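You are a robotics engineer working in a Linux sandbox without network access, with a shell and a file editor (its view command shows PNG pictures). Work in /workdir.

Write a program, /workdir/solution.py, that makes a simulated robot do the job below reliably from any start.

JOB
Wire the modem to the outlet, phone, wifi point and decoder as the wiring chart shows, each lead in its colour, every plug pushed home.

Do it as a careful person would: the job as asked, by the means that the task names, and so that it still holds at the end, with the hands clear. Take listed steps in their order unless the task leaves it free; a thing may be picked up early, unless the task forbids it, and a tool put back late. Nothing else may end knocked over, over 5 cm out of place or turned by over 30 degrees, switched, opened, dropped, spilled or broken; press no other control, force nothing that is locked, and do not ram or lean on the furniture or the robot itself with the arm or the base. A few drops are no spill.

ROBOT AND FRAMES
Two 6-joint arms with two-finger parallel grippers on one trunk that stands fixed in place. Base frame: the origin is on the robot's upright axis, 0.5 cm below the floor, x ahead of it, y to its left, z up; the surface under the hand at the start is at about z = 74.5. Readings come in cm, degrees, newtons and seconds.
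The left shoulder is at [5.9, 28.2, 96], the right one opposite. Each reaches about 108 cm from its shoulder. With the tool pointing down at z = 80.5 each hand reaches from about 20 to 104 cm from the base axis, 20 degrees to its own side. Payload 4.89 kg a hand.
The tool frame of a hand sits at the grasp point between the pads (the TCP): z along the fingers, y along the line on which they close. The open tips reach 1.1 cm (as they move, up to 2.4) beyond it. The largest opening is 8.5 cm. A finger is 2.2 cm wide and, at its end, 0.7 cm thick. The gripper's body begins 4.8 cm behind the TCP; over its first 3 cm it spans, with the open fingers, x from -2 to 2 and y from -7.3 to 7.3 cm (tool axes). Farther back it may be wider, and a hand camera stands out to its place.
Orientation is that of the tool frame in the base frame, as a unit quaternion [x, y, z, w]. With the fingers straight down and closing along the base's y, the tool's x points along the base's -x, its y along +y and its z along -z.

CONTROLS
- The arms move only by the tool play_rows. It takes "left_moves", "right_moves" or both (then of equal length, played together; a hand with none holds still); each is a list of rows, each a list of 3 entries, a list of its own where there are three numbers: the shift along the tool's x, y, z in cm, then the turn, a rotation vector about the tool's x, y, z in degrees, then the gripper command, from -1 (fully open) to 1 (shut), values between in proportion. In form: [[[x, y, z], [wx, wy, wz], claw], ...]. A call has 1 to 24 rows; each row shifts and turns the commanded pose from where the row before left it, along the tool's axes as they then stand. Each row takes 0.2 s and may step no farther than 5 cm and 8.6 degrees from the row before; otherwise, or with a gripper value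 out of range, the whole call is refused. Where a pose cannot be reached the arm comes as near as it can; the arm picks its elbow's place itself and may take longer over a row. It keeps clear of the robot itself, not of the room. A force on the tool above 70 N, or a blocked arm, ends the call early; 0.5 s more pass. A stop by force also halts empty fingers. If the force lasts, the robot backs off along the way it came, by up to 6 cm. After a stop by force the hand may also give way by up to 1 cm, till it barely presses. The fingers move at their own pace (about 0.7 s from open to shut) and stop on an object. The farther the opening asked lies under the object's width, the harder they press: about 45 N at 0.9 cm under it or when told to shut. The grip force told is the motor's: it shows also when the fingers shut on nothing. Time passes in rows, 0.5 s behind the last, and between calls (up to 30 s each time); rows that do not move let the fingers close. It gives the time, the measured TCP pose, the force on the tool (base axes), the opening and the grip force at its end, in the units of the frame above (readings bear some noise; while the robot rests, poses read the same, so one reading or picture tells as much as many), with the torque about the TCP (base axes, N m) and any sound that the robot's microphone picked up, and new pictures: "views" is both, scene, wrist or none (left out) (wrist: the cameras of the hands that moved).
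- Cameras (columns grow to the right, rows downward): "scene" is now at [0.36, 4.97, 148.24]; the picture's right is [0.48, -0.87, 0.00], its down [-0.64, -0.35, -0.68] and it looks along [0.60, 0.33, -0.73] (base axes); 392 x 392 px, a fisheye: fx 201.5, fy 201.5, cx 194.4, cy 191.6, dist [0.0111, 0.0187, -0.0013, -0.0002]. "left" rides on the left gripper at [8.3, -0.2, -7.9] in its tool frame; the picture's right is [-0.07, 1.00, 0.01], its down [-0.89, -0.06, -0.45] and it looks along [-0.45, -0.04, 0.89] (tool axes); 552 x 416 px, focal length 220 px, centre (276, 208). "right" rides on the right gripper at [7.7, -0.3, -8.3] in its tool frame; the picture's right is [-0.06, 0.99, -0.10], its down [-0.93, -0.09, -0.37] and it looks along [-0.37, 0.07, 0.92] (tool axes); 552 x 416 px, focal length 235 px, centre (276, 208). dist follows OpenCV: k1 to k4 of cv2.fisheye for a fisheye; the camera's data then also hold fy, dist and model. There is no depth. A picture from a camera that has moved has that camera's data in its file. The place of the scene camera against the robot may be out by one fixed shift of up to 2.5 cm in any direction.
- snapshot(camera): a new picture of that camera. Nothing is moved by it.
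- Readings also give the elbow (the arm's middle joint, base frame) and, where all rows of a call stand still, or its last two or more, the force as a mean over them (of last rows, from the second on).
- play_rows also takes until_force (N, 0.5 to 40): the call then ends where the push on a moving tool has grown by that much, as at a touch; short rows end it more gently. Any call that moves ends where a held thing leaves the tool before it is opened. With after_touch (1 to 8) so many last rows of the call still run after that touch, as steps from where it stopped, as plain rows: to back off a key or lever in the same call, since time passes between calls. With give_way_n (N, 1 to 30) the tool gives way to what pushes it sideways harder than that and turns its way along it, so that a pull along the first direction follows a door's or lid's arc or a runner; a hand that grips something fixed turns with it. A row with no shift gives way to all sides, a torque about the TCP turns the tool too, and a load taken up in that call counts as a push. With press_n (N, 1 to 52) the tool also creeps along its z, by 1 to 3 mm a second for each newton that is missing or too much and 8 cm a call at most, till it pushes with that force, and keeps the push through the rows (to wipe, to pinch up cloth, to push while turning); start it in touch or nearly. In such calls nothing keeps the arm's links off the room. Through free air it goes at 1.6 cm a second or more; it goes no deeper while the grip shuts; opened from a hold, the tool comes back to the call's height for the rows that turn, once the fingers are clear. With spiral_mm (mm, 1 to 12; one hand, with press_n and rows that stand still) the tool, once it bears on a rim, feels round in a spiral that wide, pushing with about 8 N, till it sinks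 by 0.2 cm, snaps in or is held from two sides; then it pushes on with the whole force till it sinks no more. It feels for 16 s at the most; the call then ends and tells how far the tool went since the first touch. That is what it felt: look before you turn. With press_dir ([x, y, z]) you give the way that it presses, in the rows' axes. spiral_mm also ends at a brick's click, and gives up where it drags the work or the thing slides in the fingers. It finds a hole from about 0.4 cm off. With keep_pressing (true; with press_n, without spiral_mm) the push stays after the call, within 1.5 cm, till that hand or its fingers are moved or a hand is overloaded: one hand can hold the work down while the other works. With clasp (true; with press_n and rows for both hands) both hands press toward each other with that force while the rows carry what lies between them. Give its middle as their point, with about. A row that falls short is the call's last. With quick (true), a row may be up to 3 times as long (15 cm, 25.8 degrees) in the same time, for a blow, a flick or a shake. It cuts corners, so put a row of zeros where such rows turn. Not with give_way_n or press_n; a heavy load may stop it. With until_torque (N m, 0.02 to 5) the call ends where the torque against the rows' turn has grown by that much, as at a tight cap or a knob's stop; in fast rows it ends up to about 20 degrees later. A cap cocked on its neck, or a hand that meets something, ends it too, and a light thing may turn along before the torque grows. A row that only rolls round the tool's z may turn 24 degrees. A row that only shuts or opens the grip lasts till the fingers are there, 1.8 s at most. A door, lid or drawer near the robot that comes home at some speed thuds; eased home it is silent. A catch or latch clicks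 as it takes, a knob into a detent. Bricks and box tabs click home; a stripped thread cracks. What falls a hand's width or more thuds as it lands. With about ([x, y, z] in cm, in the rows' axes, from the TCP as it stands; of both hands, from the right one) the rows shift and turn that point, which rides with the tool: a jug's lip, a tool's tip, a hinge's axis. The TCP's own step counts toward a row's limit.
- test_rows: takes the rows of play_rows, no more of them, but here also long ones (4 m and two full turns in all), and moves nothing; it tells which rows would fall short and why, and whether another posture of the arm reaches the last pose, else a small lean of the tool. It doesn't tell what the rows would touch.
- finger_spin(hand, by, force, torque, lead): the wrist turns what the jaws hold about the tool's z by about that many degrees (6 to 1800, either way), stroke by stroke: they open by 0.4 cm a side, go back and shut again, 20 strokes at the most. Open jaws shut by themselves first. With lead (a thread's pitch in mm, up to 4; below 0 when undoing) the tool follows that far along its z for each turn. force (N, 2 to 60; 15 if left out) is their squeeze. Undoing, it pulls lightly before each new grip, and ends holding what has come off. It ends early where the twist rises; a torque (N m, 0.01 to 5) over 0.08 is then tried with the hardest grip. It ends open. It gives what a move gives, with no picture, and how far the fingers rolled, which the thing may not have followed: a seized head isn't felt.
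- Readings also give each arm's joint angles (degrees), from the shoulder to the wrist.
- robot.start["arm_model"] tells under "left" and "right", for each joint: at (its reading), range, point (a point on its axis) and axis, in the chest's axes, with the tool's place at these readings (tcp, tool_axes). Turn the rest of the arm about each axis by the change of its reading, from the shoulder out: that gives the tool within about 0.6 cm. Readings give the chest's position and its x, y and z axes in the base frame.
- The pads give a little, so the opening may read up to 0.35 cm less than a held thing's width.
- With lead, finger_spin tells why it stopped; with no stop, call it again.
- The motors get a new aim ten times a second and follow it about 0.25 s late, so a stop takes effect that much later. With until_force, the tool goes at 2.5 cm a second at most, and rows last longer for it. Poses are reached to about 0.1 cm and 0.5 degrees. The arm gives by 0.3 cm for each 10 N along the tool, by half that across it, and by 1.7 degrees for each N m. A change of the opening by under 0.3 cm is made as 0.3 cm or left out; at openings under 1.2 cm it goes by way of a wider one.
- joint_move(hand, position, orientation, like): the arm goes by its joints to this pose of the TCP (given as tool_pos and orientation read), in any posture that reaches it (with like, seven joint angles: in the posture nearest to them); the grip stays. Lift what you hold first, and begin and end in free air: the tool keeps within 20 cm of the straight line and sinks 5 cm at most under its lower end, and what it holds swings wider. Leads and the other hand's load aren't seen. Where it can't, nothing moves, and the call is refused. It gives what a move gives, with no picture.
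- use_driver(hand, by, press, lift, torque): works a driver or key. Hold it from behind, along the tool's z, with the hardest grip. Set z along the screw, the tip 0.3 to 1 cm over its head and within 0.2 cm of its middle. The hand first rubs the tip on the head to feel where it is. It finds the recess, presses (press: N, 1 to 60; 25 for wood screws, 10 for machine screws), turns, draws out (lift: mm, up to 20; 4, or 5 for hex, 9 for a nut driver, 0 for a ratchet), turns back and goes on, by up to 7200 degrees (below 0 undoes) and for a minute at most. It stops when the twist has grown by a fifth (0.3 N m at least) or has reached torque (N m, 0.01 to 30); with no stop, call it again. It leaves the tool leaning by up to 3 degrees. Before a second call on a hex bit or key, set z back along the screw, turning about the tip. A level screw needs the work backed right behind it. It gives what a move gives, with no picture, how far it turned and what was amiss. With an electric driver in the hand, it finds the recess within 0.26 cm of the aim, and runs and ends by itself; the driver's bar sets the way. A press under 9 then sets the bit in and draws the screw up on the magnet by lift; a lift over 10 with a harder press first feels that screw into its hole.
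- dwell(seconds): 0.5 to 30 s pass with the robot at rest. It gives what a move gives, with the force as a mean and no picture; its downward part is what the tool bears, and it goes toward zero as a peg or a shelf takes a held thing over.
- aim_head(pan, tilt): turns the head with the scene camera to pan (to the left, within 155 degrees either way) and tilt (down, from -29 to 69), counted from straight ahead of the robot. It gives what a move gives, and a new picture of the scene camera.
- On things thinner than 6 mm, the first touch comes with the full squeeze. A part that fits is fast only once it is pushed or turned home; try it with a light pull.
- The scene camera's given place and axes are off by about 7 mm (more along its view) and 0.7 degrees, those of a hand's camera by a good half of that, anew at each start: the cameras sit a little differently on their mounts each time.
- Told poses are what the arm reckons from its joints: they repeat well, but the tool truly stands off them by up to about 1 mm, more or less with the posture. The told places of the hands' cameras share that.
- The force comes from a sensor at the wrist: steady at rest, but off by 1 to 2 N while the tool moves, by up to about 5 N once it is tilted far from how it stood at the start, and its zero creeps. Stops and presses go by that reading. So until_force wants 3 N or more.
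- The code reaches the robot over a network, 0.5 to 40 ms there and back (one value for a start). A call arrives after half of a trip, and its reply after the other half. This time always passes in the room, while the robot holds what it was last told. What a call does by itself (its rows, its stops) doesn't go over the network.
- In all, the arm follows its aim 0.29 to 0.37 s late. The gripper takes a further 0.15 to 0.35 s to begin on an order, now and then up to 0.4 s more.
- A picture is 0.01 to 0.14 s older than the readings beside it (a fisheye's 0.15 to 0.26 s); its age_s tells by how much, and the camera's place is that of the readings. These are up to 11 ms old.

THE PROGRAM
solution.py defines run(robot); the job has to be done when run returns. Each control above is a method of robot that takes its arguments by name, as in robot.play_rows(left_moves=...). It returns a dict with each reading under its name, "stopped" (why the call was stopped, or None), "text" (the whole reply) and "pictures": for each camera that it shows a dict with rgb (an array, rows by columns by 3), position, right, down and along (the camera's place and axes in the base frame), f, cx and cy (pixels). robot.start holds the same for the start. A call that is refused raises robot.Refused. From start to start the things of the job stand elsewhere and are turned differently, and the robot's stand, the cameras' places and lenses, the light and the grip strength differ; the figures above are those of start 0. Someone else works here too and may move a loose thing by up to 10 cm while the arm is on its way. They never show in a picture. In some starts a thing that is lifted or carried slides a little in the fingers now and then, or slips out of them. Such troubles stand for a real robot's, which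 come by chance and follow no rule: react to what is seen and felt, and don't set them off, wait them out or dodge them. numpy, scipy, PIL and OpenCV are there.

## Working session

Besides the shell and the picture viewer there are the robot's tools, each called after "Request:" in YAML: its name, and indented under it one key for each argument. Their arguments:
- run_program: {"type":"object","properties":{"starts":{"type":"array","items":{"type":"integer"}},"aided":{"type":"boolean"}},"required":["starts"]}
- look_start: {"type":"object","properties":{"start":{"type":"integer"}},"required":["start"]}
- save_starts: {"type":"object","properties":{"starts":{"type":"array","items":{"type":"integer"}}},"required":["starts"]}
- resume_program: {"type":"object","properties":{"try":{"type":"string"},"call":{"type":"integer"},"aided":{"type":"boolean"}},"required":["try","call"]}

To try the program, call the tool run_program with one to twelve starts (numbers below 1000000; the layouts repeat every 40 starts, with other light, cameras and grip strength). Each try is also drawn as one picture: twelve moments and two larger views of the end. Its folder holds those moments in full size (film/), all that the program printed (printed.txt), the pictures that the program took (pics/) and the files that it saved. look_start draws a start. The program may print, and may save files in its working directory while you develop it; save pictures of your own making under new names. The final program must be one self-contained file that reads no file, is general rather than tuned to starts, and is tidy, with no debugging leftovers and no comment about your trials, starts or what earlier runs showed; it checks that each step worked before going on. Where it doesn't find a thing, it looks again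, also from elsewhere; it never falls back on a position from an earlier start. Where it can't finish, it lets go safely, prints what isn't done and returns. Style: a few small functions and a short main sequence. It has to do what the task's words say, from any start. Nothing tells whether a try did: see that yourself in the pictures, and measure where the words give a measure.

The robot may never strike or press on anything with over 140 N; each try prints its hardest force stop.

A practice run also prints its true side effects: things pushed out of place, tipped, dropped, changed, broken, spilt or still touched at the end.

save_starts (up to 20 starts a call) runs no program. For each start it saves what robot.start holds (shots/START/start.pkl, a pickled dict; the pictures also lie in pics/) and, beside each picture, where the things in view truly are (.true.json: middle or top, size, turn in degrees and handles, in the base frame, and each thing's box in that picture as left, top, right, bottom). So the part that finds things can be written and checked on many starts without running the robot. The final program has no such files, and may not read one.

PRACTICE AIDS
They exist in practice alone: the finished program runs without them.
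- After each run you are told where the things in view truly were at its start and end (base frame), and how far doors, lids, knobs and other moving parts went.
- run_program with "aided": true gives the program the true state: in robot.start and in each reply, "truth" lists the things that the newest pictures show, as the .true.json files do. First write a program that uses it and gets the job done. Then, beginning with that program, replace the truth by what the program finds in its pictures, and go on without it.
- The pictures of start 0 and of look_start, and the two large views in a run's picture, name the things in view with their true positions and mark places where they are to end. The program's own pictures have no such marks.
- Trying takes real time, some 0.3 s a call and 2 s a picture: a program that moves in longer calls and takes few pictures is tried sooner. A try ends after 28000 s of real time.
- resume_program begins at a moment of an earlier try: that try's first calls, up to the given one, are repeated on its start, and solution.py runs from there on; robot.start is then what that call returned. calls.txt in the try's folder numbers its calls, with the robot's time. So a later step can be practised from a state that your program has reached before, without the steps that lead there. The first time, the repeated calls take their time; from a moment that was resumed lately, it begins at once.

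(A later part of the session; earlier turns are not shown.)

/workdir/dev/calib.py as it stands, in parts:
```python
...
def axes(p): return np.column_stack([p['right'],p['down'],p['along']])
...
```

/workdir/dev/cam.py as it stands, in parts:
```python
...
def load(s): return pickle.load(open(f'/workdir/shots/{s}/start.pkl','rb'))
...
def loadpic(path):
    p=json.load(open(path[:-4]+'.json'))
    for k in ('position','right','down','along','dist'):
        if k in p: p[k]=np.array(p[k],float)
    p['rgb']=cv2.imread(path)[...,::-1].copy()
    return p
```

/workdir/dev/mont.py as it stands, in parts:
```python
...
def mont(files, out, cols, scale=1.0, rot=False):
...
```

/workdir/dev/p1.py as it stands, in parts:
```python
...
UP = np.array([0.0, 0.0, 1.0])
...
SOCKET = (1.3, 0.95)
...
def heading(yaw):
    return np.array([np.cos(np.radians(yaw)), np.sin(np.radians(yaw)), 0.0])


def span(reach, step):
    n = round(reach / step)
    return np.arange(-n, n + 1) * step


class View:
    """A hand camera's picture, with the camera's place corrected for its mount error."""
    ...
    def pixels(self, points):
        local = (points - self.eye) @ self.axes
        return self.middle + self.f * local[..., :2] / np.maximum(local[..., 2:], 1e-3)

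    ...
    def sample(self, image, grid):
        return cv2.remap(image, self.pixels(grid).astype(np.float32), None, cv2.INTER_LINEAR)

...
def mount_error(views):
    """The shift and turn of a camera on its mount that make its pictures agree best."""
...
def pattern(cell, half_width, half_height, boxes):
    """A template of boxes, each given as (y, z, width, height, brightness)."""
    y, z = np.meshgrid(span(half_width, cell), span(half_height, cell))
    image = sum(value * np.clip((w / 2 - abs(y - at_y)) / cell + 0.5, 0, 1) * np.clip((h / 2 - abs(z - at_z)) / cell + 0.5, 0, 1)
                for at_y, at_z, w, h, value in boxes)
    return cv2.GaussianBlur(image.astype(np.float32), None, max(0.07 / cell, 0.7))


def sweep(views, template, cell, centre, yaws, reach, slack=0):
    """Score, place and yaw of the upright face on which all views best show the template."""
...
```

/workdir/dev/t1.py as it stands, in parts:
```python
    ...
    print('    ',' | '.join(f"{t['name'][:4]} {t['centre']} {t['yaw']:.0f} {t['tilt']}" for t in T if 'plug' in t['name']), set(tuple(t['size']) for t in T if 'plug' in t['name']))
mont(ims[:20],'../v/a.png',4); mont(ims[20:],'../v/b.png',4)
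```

```bash
cd /workdir/dev; cat > data.py <<'E'
import pickle, cv2, numpy as np, glob, os
np.set_printoptions(suppress=True,precision=2,linewidth=170)
def loadD(path):
    D=pickle.load(open(glob.glob(path+'/**/D.pkl',recursive=True)[0],'rb'))
    for k in ('left','right','coarse'):
        for p in D[k]: p['rgb']=cv2.imdecode(p['rgb'],1)
    D['tz']=np.median([t['foot_top_z'][0] for t in D['truth'] if 'plug' in t['name']])
    return D
S6=[3, 4, 5, 6, 8, 9, 10, 12, 14, 21, 23, 27]
E
cat > t3.py <<'E'
from p1 import *; from data import *; from mont import mont; import time
E={}; ims=[]
for s in S6:
    D=loadD(f'../runs/006_start{s}'); M,yaw0=D['modem']; print('start',s,'tz',D['tz'],[t['size'] for t in D['truth'] if 'plug' in t['name']][0])
    for h,sg in (('left',1),('right',-1)):
        V=[View(p) for p in D[h]]; t=time.time()
        e=mount_error(V[:8]); t=time.time()-t; e2=mount_error(V[:5]); E[s,h]=e
        V=[View(p,e) for p in D[h]]
        white=lambda c:pattern(c,1.2,.9,[(0,0,*SOCKET,-1)])
        P=[]
        for y in (6,2,-2,-6):
            sc,p,_=sweep(V[:5],white(.1),.1,M+y*heading(yaw0+90),[yaw0],(2.4,1.8,1.2))
            sc,p,_=sweep(V[:5],white(.025),.025,p,[yaw0],(.3,.2,.2)); P.append(p)
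        P=np.array(P); d=np.polyfit(np.arange(4),P,1)[0]; yaw=np.degrees(np.arctan2(d[0],-d[1])); C=P.mean(0); E[s,h,'M']=(C,yaw)
        F=np.column_stack([heading(yaw),heading(yaw+90),UP])
        out=[]
        for y,k in ((21.5,1),(36,-1)):
            T=pattern(.1,2.2,2.2,[(0,0,*SOCKET,-1),(0,1.5,2.7,.8,-.3)] if k<0 else [(0,0,1.3,.95,-.6),(0,0,1.5,1.15,.4),(0,1.5,2.7,.8,1)])
            sc2,p,_=sweep(V[5:8],T,.1,C+y*sg*heading(yaw+90),[yaw],(4,5,.8)); out.append((round(float(sc2),2),(p-C)@F)); E[s,h,k]=p
            yy,zz=np.meshgrid(-span(2.2,.035),-span(2.2,.035)); g=p+yy[...,None]*heading(yaw+90)+zz[...,None]*UP
            for v in (V[5:8] if k>0 else V[6:7]):
                im=v.sample(v.rgb,g)[...,::-1]; ims.append(cv2.convertScaleAbs(im,alpha=2 if k>0 else 1))
        print(' ',h[0],e,e2-e,'|',C,round(C[2]-D['tz'],2),round(yaw,1),round(np.linalg.norm(d),2),*out)
pickle.dump(E,open('E6.pkl','wb')); mont(ims,'../v/a.png',8)
E
python3 t3.py
```

```text
start 3 tz 73.9 [1.4, 1.3, 4.6]
  l [ 0.23  0.35  0.34 -0.09 -0.07  0.31] [-0.02  0.01  0.19  0.01  0.03 -0.06] | [75.2  -3.98 77.26] 3.36 -3.0 3.92 (0.82, array([ 0. , 21.5,  0. ])) (0.88, array([-0.2, 35.5,  0. ]))
  r [-0.15 -0.08  0.13  0.18  0.09 -0.26] [ 0.02  0.   -0.03  0.01 -0.03  0.18] | [75.15 -3.96 77.28] 3.38 -3.0 3.93 (0.79, array([  0. , -21.5,   0.1])) (0.86, array([ -0.2, -36.5,   0. ]))
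start 4 tz 74.8 [1.4, 1.3, 4.7]
  l [-0.2   0.46  0.82  0.05 -0.51 -0.63] [ 0.01 -0.    0.36  0.    0.    0.14] | [74.06 15.37 78.24] 3.44 5.2 4.02 (0.83, array([-0. , 21.5,  0.1])) (0.88, array([-0.2, 35.5,  0.1]))
  r [-0.27 -0.16 -0.02 -0.52 -0.2   0.13] [-0.02  0.01 -0.22  0.02  0.02  0.06] | [73.92 15.43 78.24] 3.44 5.4 4.01 (0.86, array([  0. , -21.5,   0.1])) (0.89, array([ -0. , -36.5,   0. ]))
start 5 tz 73.1 [1.4, 1.3, 4.7]
  l [-0.22  0.07  0.06 -0.2  -0.07  0.56] [ 0.02 -0.01 -0.01 -0.01 -0.03 -0.19] | [ 75.69 -19.66  76.51] 3.41 -8.9 4.01 (0.81, array([ 0. , 21.5,  0.1])) (0.86, array([-0.2, 35.5,  0. ]))
  r [-0.14 -0.38 -0.36  0.93 -0.37  0.01] [-0.01  0.    0.32 -0.02  0.02 -0.02] | [ 75.72 -19.69  76.6 ] 3.5 -9.0 4.04 (0.73, array([  0.2, -21.5,   0.1])) (0.81, array([  0.2, -36.6,   0. ]))
start 6 tz 73.5 [1.4, 1.3, 4.6]
  l [-0.01  0.28 -0.02  0.05  0.2   0.12] [-0.06 -0.04  0.14 -0.05  0.09 -0.14] | [80.39  0.32 76.88] 3.38 3.3 3.98 (0.87, array([-0. , 21.5,  0.1])) (0.85, array([-0. , 35.5,  0. ]))
  r [-0.09 -0.08  0.68  0.11  0.03  0.01] [-0.    0.02  0.03  0.03  0.   -0.06] | [80.47  0.25 76.86] 3.36 3.0 3.98 (0.79, array([  0. , -21.5,   0.1])) (0.86, array([  0. , -36.5,   0. ]))
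start 8 tz 73.2 [1.5, 1.4, 4.8]
  l [-0.11  0.04  0.18 -0.1  -0.1  -0.33] [ 0.07  0.09 -0.41  0.12 -0.11  0.15] | [75.09 -9.6  76.76] 3.56 -4.9 4.13 (0.74, array([-0.2, 21.6,  0.2])) (0.82, array([-0. , 35.5,  0. ]))
  r [ 0.07 -0.06 -0.13 -0.11  0.43 -0.15] [-0.09 -0.   -0.4  -0.02  0.13 -0.02] | [75.11 -9.57 76.76] 3.56 -5.0 4.14 (0.8, array([  0. , -21.6,   0.2])) (0.87, array([  0. , -36.5,   0. ]))
start 9 tz 73.9 [1.4, 1.3, 4.6]
  l [ 0.32  0.23  0.48 -0.04 -0.05  0.11] [-0.05 -0.   -0.22  0.01  0.08 -0.15] | [79.83 -3.08 77.14] 3.24 -5.7 3.93 (0.82, array([ 0. , 21.5,  0. ])) (0.87, array([-0.2, 35.5,  0. ]))
  r [-0.26  0.12  0.38 -0.19 -0.3  -0.01] [ 0.02  0.01  0.14  0.03 -0.03 -0.14] | [79.91 -3.2  77.25] 3.35 -5.5 3.9 (0.84, array([ -0. , -21.5,   0. ])) (0.88, array([ -0.2, -36.5,   0. ]))
start 10 tz 74.6 [1.5, 1.4, 4.8]
  l [-0.07 -0.03 -0.29  0.14  0.08  0.35] [-0.01  0.01  0.38  0.03  0.01 -0.17] | [85.92  0.96 77.97] 3.38 14.2 4.11 (0.86, array([ 0. , 21.6,  0.2])) (0.87, array([-0. , 35.6,  0.1]))
  r [-0.13 -0.16  0.18  0.08  0.32  0.46] [ 0.   -0.02  0.12 -0.03 -0.   -0.01] | [85.94  0.95 78.14] 3.54 14.1 4.12 (0.85, array([  0. , -21.5,   0.1])) (0.88, array([ -0.2, -36.6,   0. ]))
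start 12 tz 74.7 [1.5, 1.4, 4.9]
  l [ 0.05  0.1  -0.34 -0.05 -0.24 -0.39] [ 0.01 -0.07  0.36 -0.11 -0.03 -0.07] | [84.95 19.21 78.32] 3.62 7.3 4.15 (0.83, array([-0. , 21.6,  0.1])) (0.9, array([ 0. , 35.5,  0. ]))
  r [ 0.09  0.29 -0.12  0.2  -0.15 -0.12] [-0.15  0.02  0.14 -0.02  0.2   0.07] | [84.97 19.25 78.33] 3.63 7.6 4.17 (0.81, array([ -0.2, -21.6,   0.2])) (0.87, array([ -0.2, -36.5,   0.1]))
start 14 tz 73.8 [1.4, 1.3, 4.6]
  l [-0.1   0.13  0.36 -0.02  0.09 -0.25] [-0.    0.03 -0.24  0.07  0.01 -0.03] | [ 85.16 -15.44  77.22] 3.42 -7.9 3.99 (0.79, array([-0.2, 21.6,  0.2])) (0.84, array([-0.2, 35.6,  0. ]))
  r [ 0.35  0.02 -0.28 -0.3  -0.03 -0.46] [ 0.   -0.05  0.19 -0.07 -0.01  0.32] | [ 85.2  -15.3   77.31] 3.51 -7.7 4.0 (0.83, array([ -0. , -21.5,   0.1])) (0.88, array([ -0.2, -36.6,   0. ]))
start 21 tz 73.7 [1.5, 1.4, 4.8]
  l [-0.13  0.49 -0.84  0.52  0.57  0.23] [ 0.01  0.    0.79  0.05 -0.01 -0.17] | [79.2  26.94 77.29] 3.59 14.1 4.1 (0.83, array([-0. , 21.6,  0.1])) (0.87, array([-0. , 35.5,  0. ]))
  r [-0.24 -0.47 -0.54  0.07  0.38  0.08] [-0.02 -0.05 -0.66 -0.06  0.01  0.21] | [79.18 26.97 77.23] 3.53 13.9 4.09 (0.84, array([  0. , -21.5,   0.1])) (0.86, array([  0. , -36.5,   0. ]))
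start 23 tz 74.5 [1.4, 1.3, 4.7]
  l [-0.03 -0.08 -0.78 -0.29 -0.24 -0.07] [ 0.   -0.01 -0.19 -0.   -0.01 -0.01] | [84.39 30.71 77.97] 3.47 14.3 4.01 (0.84, array([-0.2, 21.6,  0.1])) (0.87, array([-0.2, 35.6,  0. ]))
  r [-0.22 -0.43  0.65  0.34  0.18  0.15] [-0.01  0.03 -0.11  0.05  0.01 -0.07] | [84.41 30.72 77.8 ] 3.3 14.6 4.03 (0.81, array([  0. , -21.5,   0.1])) (0.88, array([ -0.2, -36.5,   0.1]))
start 27 tz 74.8 [1.4, 1.3, 4.6]
  l [ 0.04  0.29 -0.1   0.49 -0.22  0.12] [ 0.01  0.04  0.01  0.06 -0.03 -0.25] | [ 85.11 -15.91  78.26] 3.46 -8.7 3.96 (0.81, array([-0. , 21.5,  0.1])) (0.83, array([-0.2, 35.5,  0. ]))
  r [ 0.25 -0.02 -0.14  0.1  -0.03 -0.  ] [-0.05 -0.04  0.67 -0.04  0.08 -0.39] | [ 85.16 -15.91  78.04] 3.24 -8.7 3.93 (0.82, array([  0.2, -21.5,   0. ])) (0.84, array([ -0. , -36.4,   0. ]))
```

View /workdir/v/a.png

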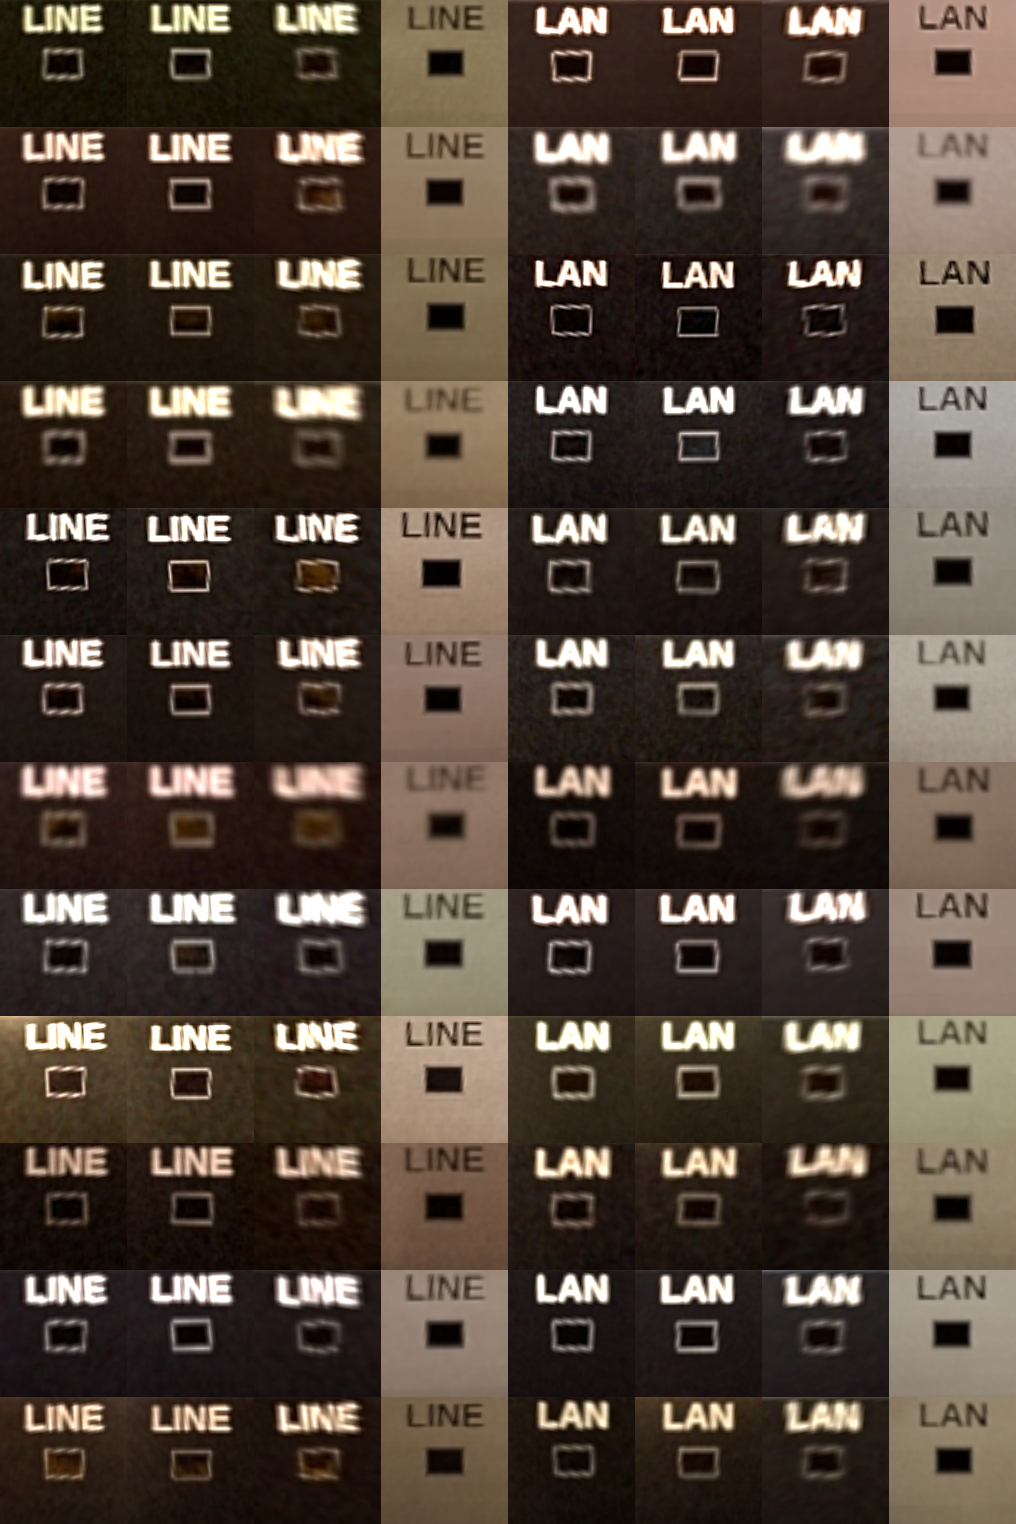

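```bash
cd /workdir/dev; cat > t4.py <<'E'
from p1 import *; from data import *; from mont import mont; import time; from cam import load
E=pickle.load(open('E6.pkl','rb')); ims=[]; E2={}
def white(c): return pattern(c,1.3,1.0,[(0,0,*SOCKET,-1)])
def black(c): return pattern(c,1.2,.9,[(0,0,1.25,.9,-1),(0,0,1.5,1.15,1)])
for s in S6:
    D=loadD(f'../runs/006_start{s}'); st=load(s); print('start',s,'tz',D['tz'])
    for h,sg in (('left',1),('right',-1)):
        e0=E[s,h]; C,yaw=E[s,h,'M']; pics=D[h][:8]+[D['coarse'][sg<0]]
        ys=[35.5,21.5,6,2,-2,-6,-21.5,-36.5]; P0=np.array([C+y*heading(yaw+90) for y in ys]); obs=[]
        for i,p in enumerate(pics):
            v=View(p,e0)
            for k,y in enumerate(ys):
                if abs(y)==21.5 or np.linalg.norm(P0[k]-v.eye)>60: continue
                sc,q,_=sweep([v],white(.03),.03,P0[k],[yaw],(0,.7,.6))
                if sc>.85: obs.append((i,k,v.pixels(q)))
        def res(x):
            V=[View(p,x[:6]) for p in pics]; P=P0+x[6:].reshape(-1,3)
            return np.concatenate([V[i].pixels(P[k])-uv for i,k,uv in obs]+[x[:6]*.7,x[6:]*.05])
        r=least_squares(res,np.zeros(30),loss='cauchy',f_scale=.7); e=r.x[:6]; P=P0+r.x[6:].reshape(-1,3); C2=P[2:6].mean(0)
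        sd=np.sqrt(np.diag(np.linalg.inv(r.jac.T@r.jac)))[:6]*.3
        k=np.linalg.norm(P[2]-P[5])/12
        print(' ',h[0],len(obs),np.median(abs(r.fun[:-30])).round(2),e-e0,sd,C2,round((C2[2]-D['tz'])/k,2),round(k,3)); E2[s,h]=e; E2[s,h,'k']=k
        R0=Rotation.from_quat(st[h+'_orientation']).as_matrix(); p0=np.array(st[h+'_tool_pos'])
        avg=np.mean([p['rgb'] for p in D[h]],0).astype(np.uint8)[...,::-1]
        for y in (4.265,-4.265):
            pts=p0+np.array([[1.1,y,1.1],[-1.1,y,1.1],[1.1,y,-1.]])@R0.T
            c=View(st['pictures'][h],e).pixels(pts[0]); im=cv2.warpAffine(avg,np.array([[5,0,100-5*c[0]],[0,5,50-5*c[1]]]),(200,200),flags=cv2.INTER_CUBIC); im=cv2.convertScaleAbs(im,alpha=2)
            for ee,col in ((e0,(255,0,0)),(e,(0,255,0))):
                for q in View(st['pictures'][h],ee).pixels(pts): cv2.circle(im,tuple(np.round((q-c)*5+[100,50]).astype(int)),2,col,-1)
            ims.append(im)
pickle.dump(E2,open('E6b.pkl','wb')); mont(ims,'../v/a.png',8)
E
python3 t4.py
```

```text
start 3 tz 73.9
  l 36 0.07 [ 0.02  0.03 -0.11  0.07 -0.07  0.01] [0.03 0.03 0.04 0.06 0.06 0.04] [75.16 -3.99 77.28] 3.44 0.982
  r 35 0.06 [ 0.02  0.01  0.02  0.04 -0.03  0.01] [0.03 0.04 0.04 0.07 0.05 0.04] [75.16 -3.95 77.27] 3.44 0.981
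start 4 tz 74.8
  l 36 0.09 [-0.01 -0.03 -0.08 -0.05  0.06 -0.05] [0.03 0.04 0.04 0.06 0.06 0.04] [74.06 15.39 78.23] 3.41 1.008
  r 35 0.07 [ 0.01 -0.02 -0.06 -0.09 -0.04 -0.03] [0.03 0.04 0.05 0.07 0.06 0.04] [73.92 15.42 78.25] 3.43 1.007
start 5 tz 73.1
  l 36 0.12 [-0.16 -0.04 -0.08 -0.16  0.27  0.02] [0.03 0.04 0.05 0.07 0.06 0.04] [ 75.68 -19.69  76.54] 3.42 1.005
  r 35 0.07 [-0.04  0.01  0.07  0.    0.11 -0.1 ] [0.03 0.04 0.04 0.07 0.05 0.04] [ 75.73 -19.69  76.61] 3.48 1.009
start 6 tz 73.5
  l 37 0.04 [ 0.01  0.06 -0.02  0.05 -0.    0.01] [0.03 0.04 0.04 0.06 0.06 0.04] [80.4   0.33 76.91] 3.44 0.994
  r 34 0.04 [ 0.01  0.01  0.01  0.02 -0.04  0.01] [0.03 0.03 0.05 0.06 0.05 0.05] [80.46  0.24 76.88] 3.4 0.993
start 8 tz 73.2
  l 36 0.13 [-0.05  0.13 -0.13  0.2   0.17 -0.08] [0.04 0.04 0.05 0.06 0.07 0.04] [75.1  -9.57 76.8 ] 3.47 1.038
  r 39 0.1 [ 0.14  0.02 -0.05  0.   -0.25 -0.06] [0.03 0.04 0.03 0.07 0.06 0.04] [75.12 -9.55 76.77] 3.44 1.038
start 9 tz 73.9
  l 36 0.11 [-0.02 -0.04  0.05 -0.1   0.07  0.06] [0.03 0.04 0.05 0.07 0.06 0.05] [79.85 -3.06 77.14] 3.31 0.981
  r 35 0.07 [-0.05 -0.1  -0.16 -0.17  0.1   0.09] [0.03 0.03 0.04 0.06 0.05 0.04] [79.88 -3.2  77.24] 3.41 0.98
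start 10 tz 74.6
  l 39 0.12 [ 0.02  0.1  -0.06  0.04 -0.01  0.04] [0.03 0.03 0.03 0.06 0.06 0.04] [85.94  0.99 78.04] 3.33 1.032
  r 35 0.1 [ 0.03  0.01  0.01  0.08 -0.09 -0.07] [0.03 0.03 0.05 0.06 0.05 0.05] [85.92  0.93 78.13] 3.42 1.03
start 12 tz 74.7
  l 38 0.07 [-0.11 -0.02 -0.02 -0.01  0.19 -0.08] [0.04 0.04 0.03 0.06 0.06 0.04] [84.97 19.19 78.29] 3.45 1.041
  r 35 0.09 [ 0.21 -0.01 -0.07  0.   -0.31 -0.  ] [0.04 0.04 0.03 0.07 0.06 0.04] [84.95 19.31 78.32] 3.47 1.045
start 14 tz 73.8
  l 36 0.12 [-0.01  0.07  0.07  0.12  0.05  0.05] [0.04 0.04 0.05 0.07 0.08 0.04] [ 85.18 -15.44  77.24] 3.45 0.997
  r 34 0.12 [ 0.16  0.03  0.03  0.14 -0.32 -0.03] [0.03 0.04 0.04 0.08 0.06 0.05] [ 85.19 -15.29  77.28] 3.48 0.998
start 21 tz 73.7
  l 36 0.07 [ 0.09 -0.01 -0.08 -0.01 -0.12  0.02] [0.03 0.04 0.03 0.06 0.05 0.04] [79.18 26.97 77.29] 3.49 1.027
  r 34 0.1 [ 0.06  0.06 -0.11  0.11 -0.09 -0.06] [0.03 0.05 0.04 0.09 0.05 0.04] [79.17 26.99 77.23] 3.44 1.026
start 23 tz 74.5
  l 40 0.08 [-0.12  0.   -0.06 -0.02  0.21 -0.02] [0.03 0.04 0.03 0.05 0.05 0.03] [84.42 30.69 77.96] 3.44 1.005
  r 31 0.06 [ 0.04  0.    0.06 -0.03 -0.09  0.02] [0.03 0.04 0.05 0.08 0.06 0.05] [84.37 30.69 77.84] 3.33 1.003
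start 27 tz 74.8
  l 35 0.07 [ 0.02  0.01  0.04 -0.02 -0.02  0.12] [0.03 0.03 0.05 0.06 0.06 0.05] [ 85.14 -15.9   78.27] 3.51 0.989
  r 34 0.13 [-0.06 -0.05 -0.19 -0.08  0.1   0.04] [0.03 0.04 0.04 0.07 0.05 0.04] [ 85.13 -15.91  78.03] 3.26 0.99
```

View /workdir/v/a.png

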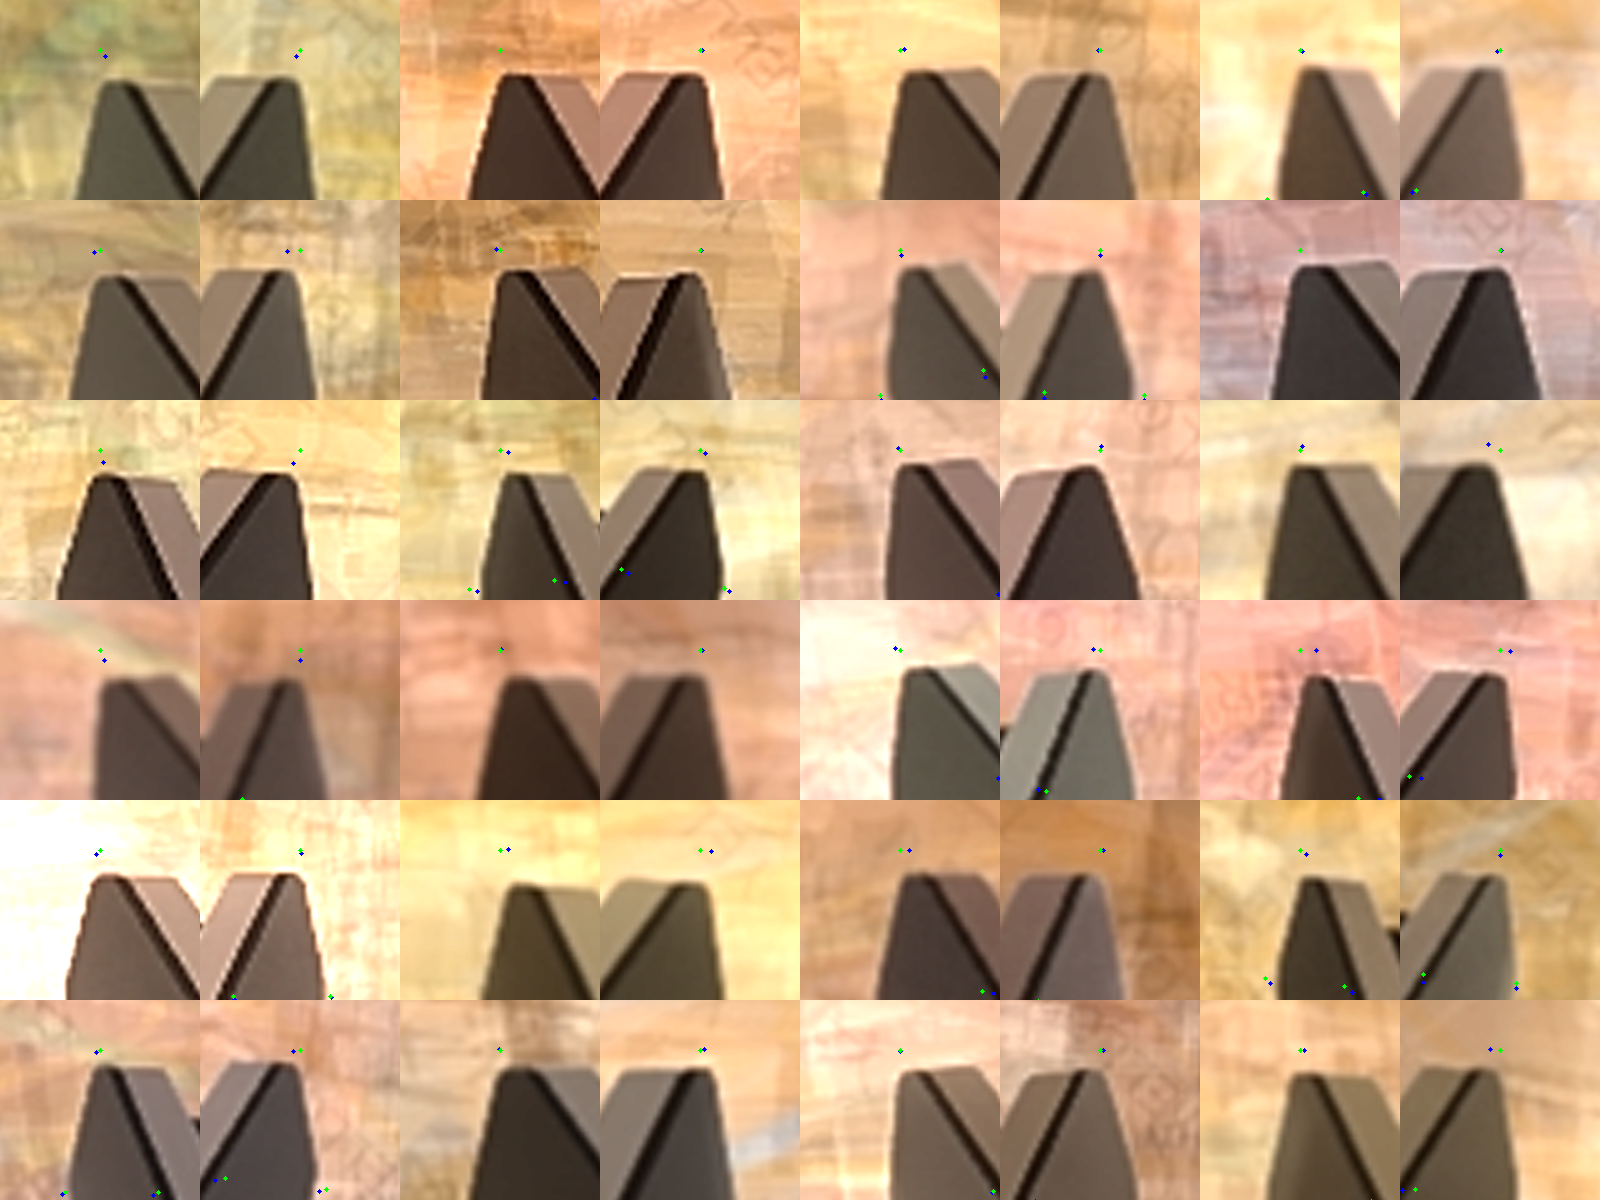

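```bash
cd /workdir/dev; python3 - <<'E'
from cam import *; from p1 import *; from data import *; from mont import mont
a,b=[View(loadpic(f'../runs/004_start0/pics/{n}_left.png')) for n in ('016','020')]
print(Rotation.from_matrix(b.axes@a.axes.T).as_rotvec(degrees=True), b.eye-a.eye)
E=pickle.load(open('E6b.pkl','rb')); ims=[]
for s in S6:
    D=loadD(f'../runs/006_start{s}')
    for h in ('left','right'):
        for p in D[h][10::2]:
            v=View(p,E[s,h]); t=p['plug']; c=np.array(t['centre']); yaw=t['yaw']+90
            x,y=np.meshgrid(span(4,.035),-span(2.2,.035)); im=v.sample(v.rgb,c+x[...,None]*heading(yaw)+y[...,None]*heading(yaw+90))[...,::-1].copy()
            for k in range(-3,4): cv2.line(im,(int(114+k/.035),0),(int(114+k/.035),6),(255,255,255))
            cv2.circle(im,(114,63),1,(0,0,255))
            ims.append(im)
mont(ims,'../v/a.png',8)
E
```

```text
[-0.24  0.45  0.49] [-0.04  0.08  5.9 ]
```

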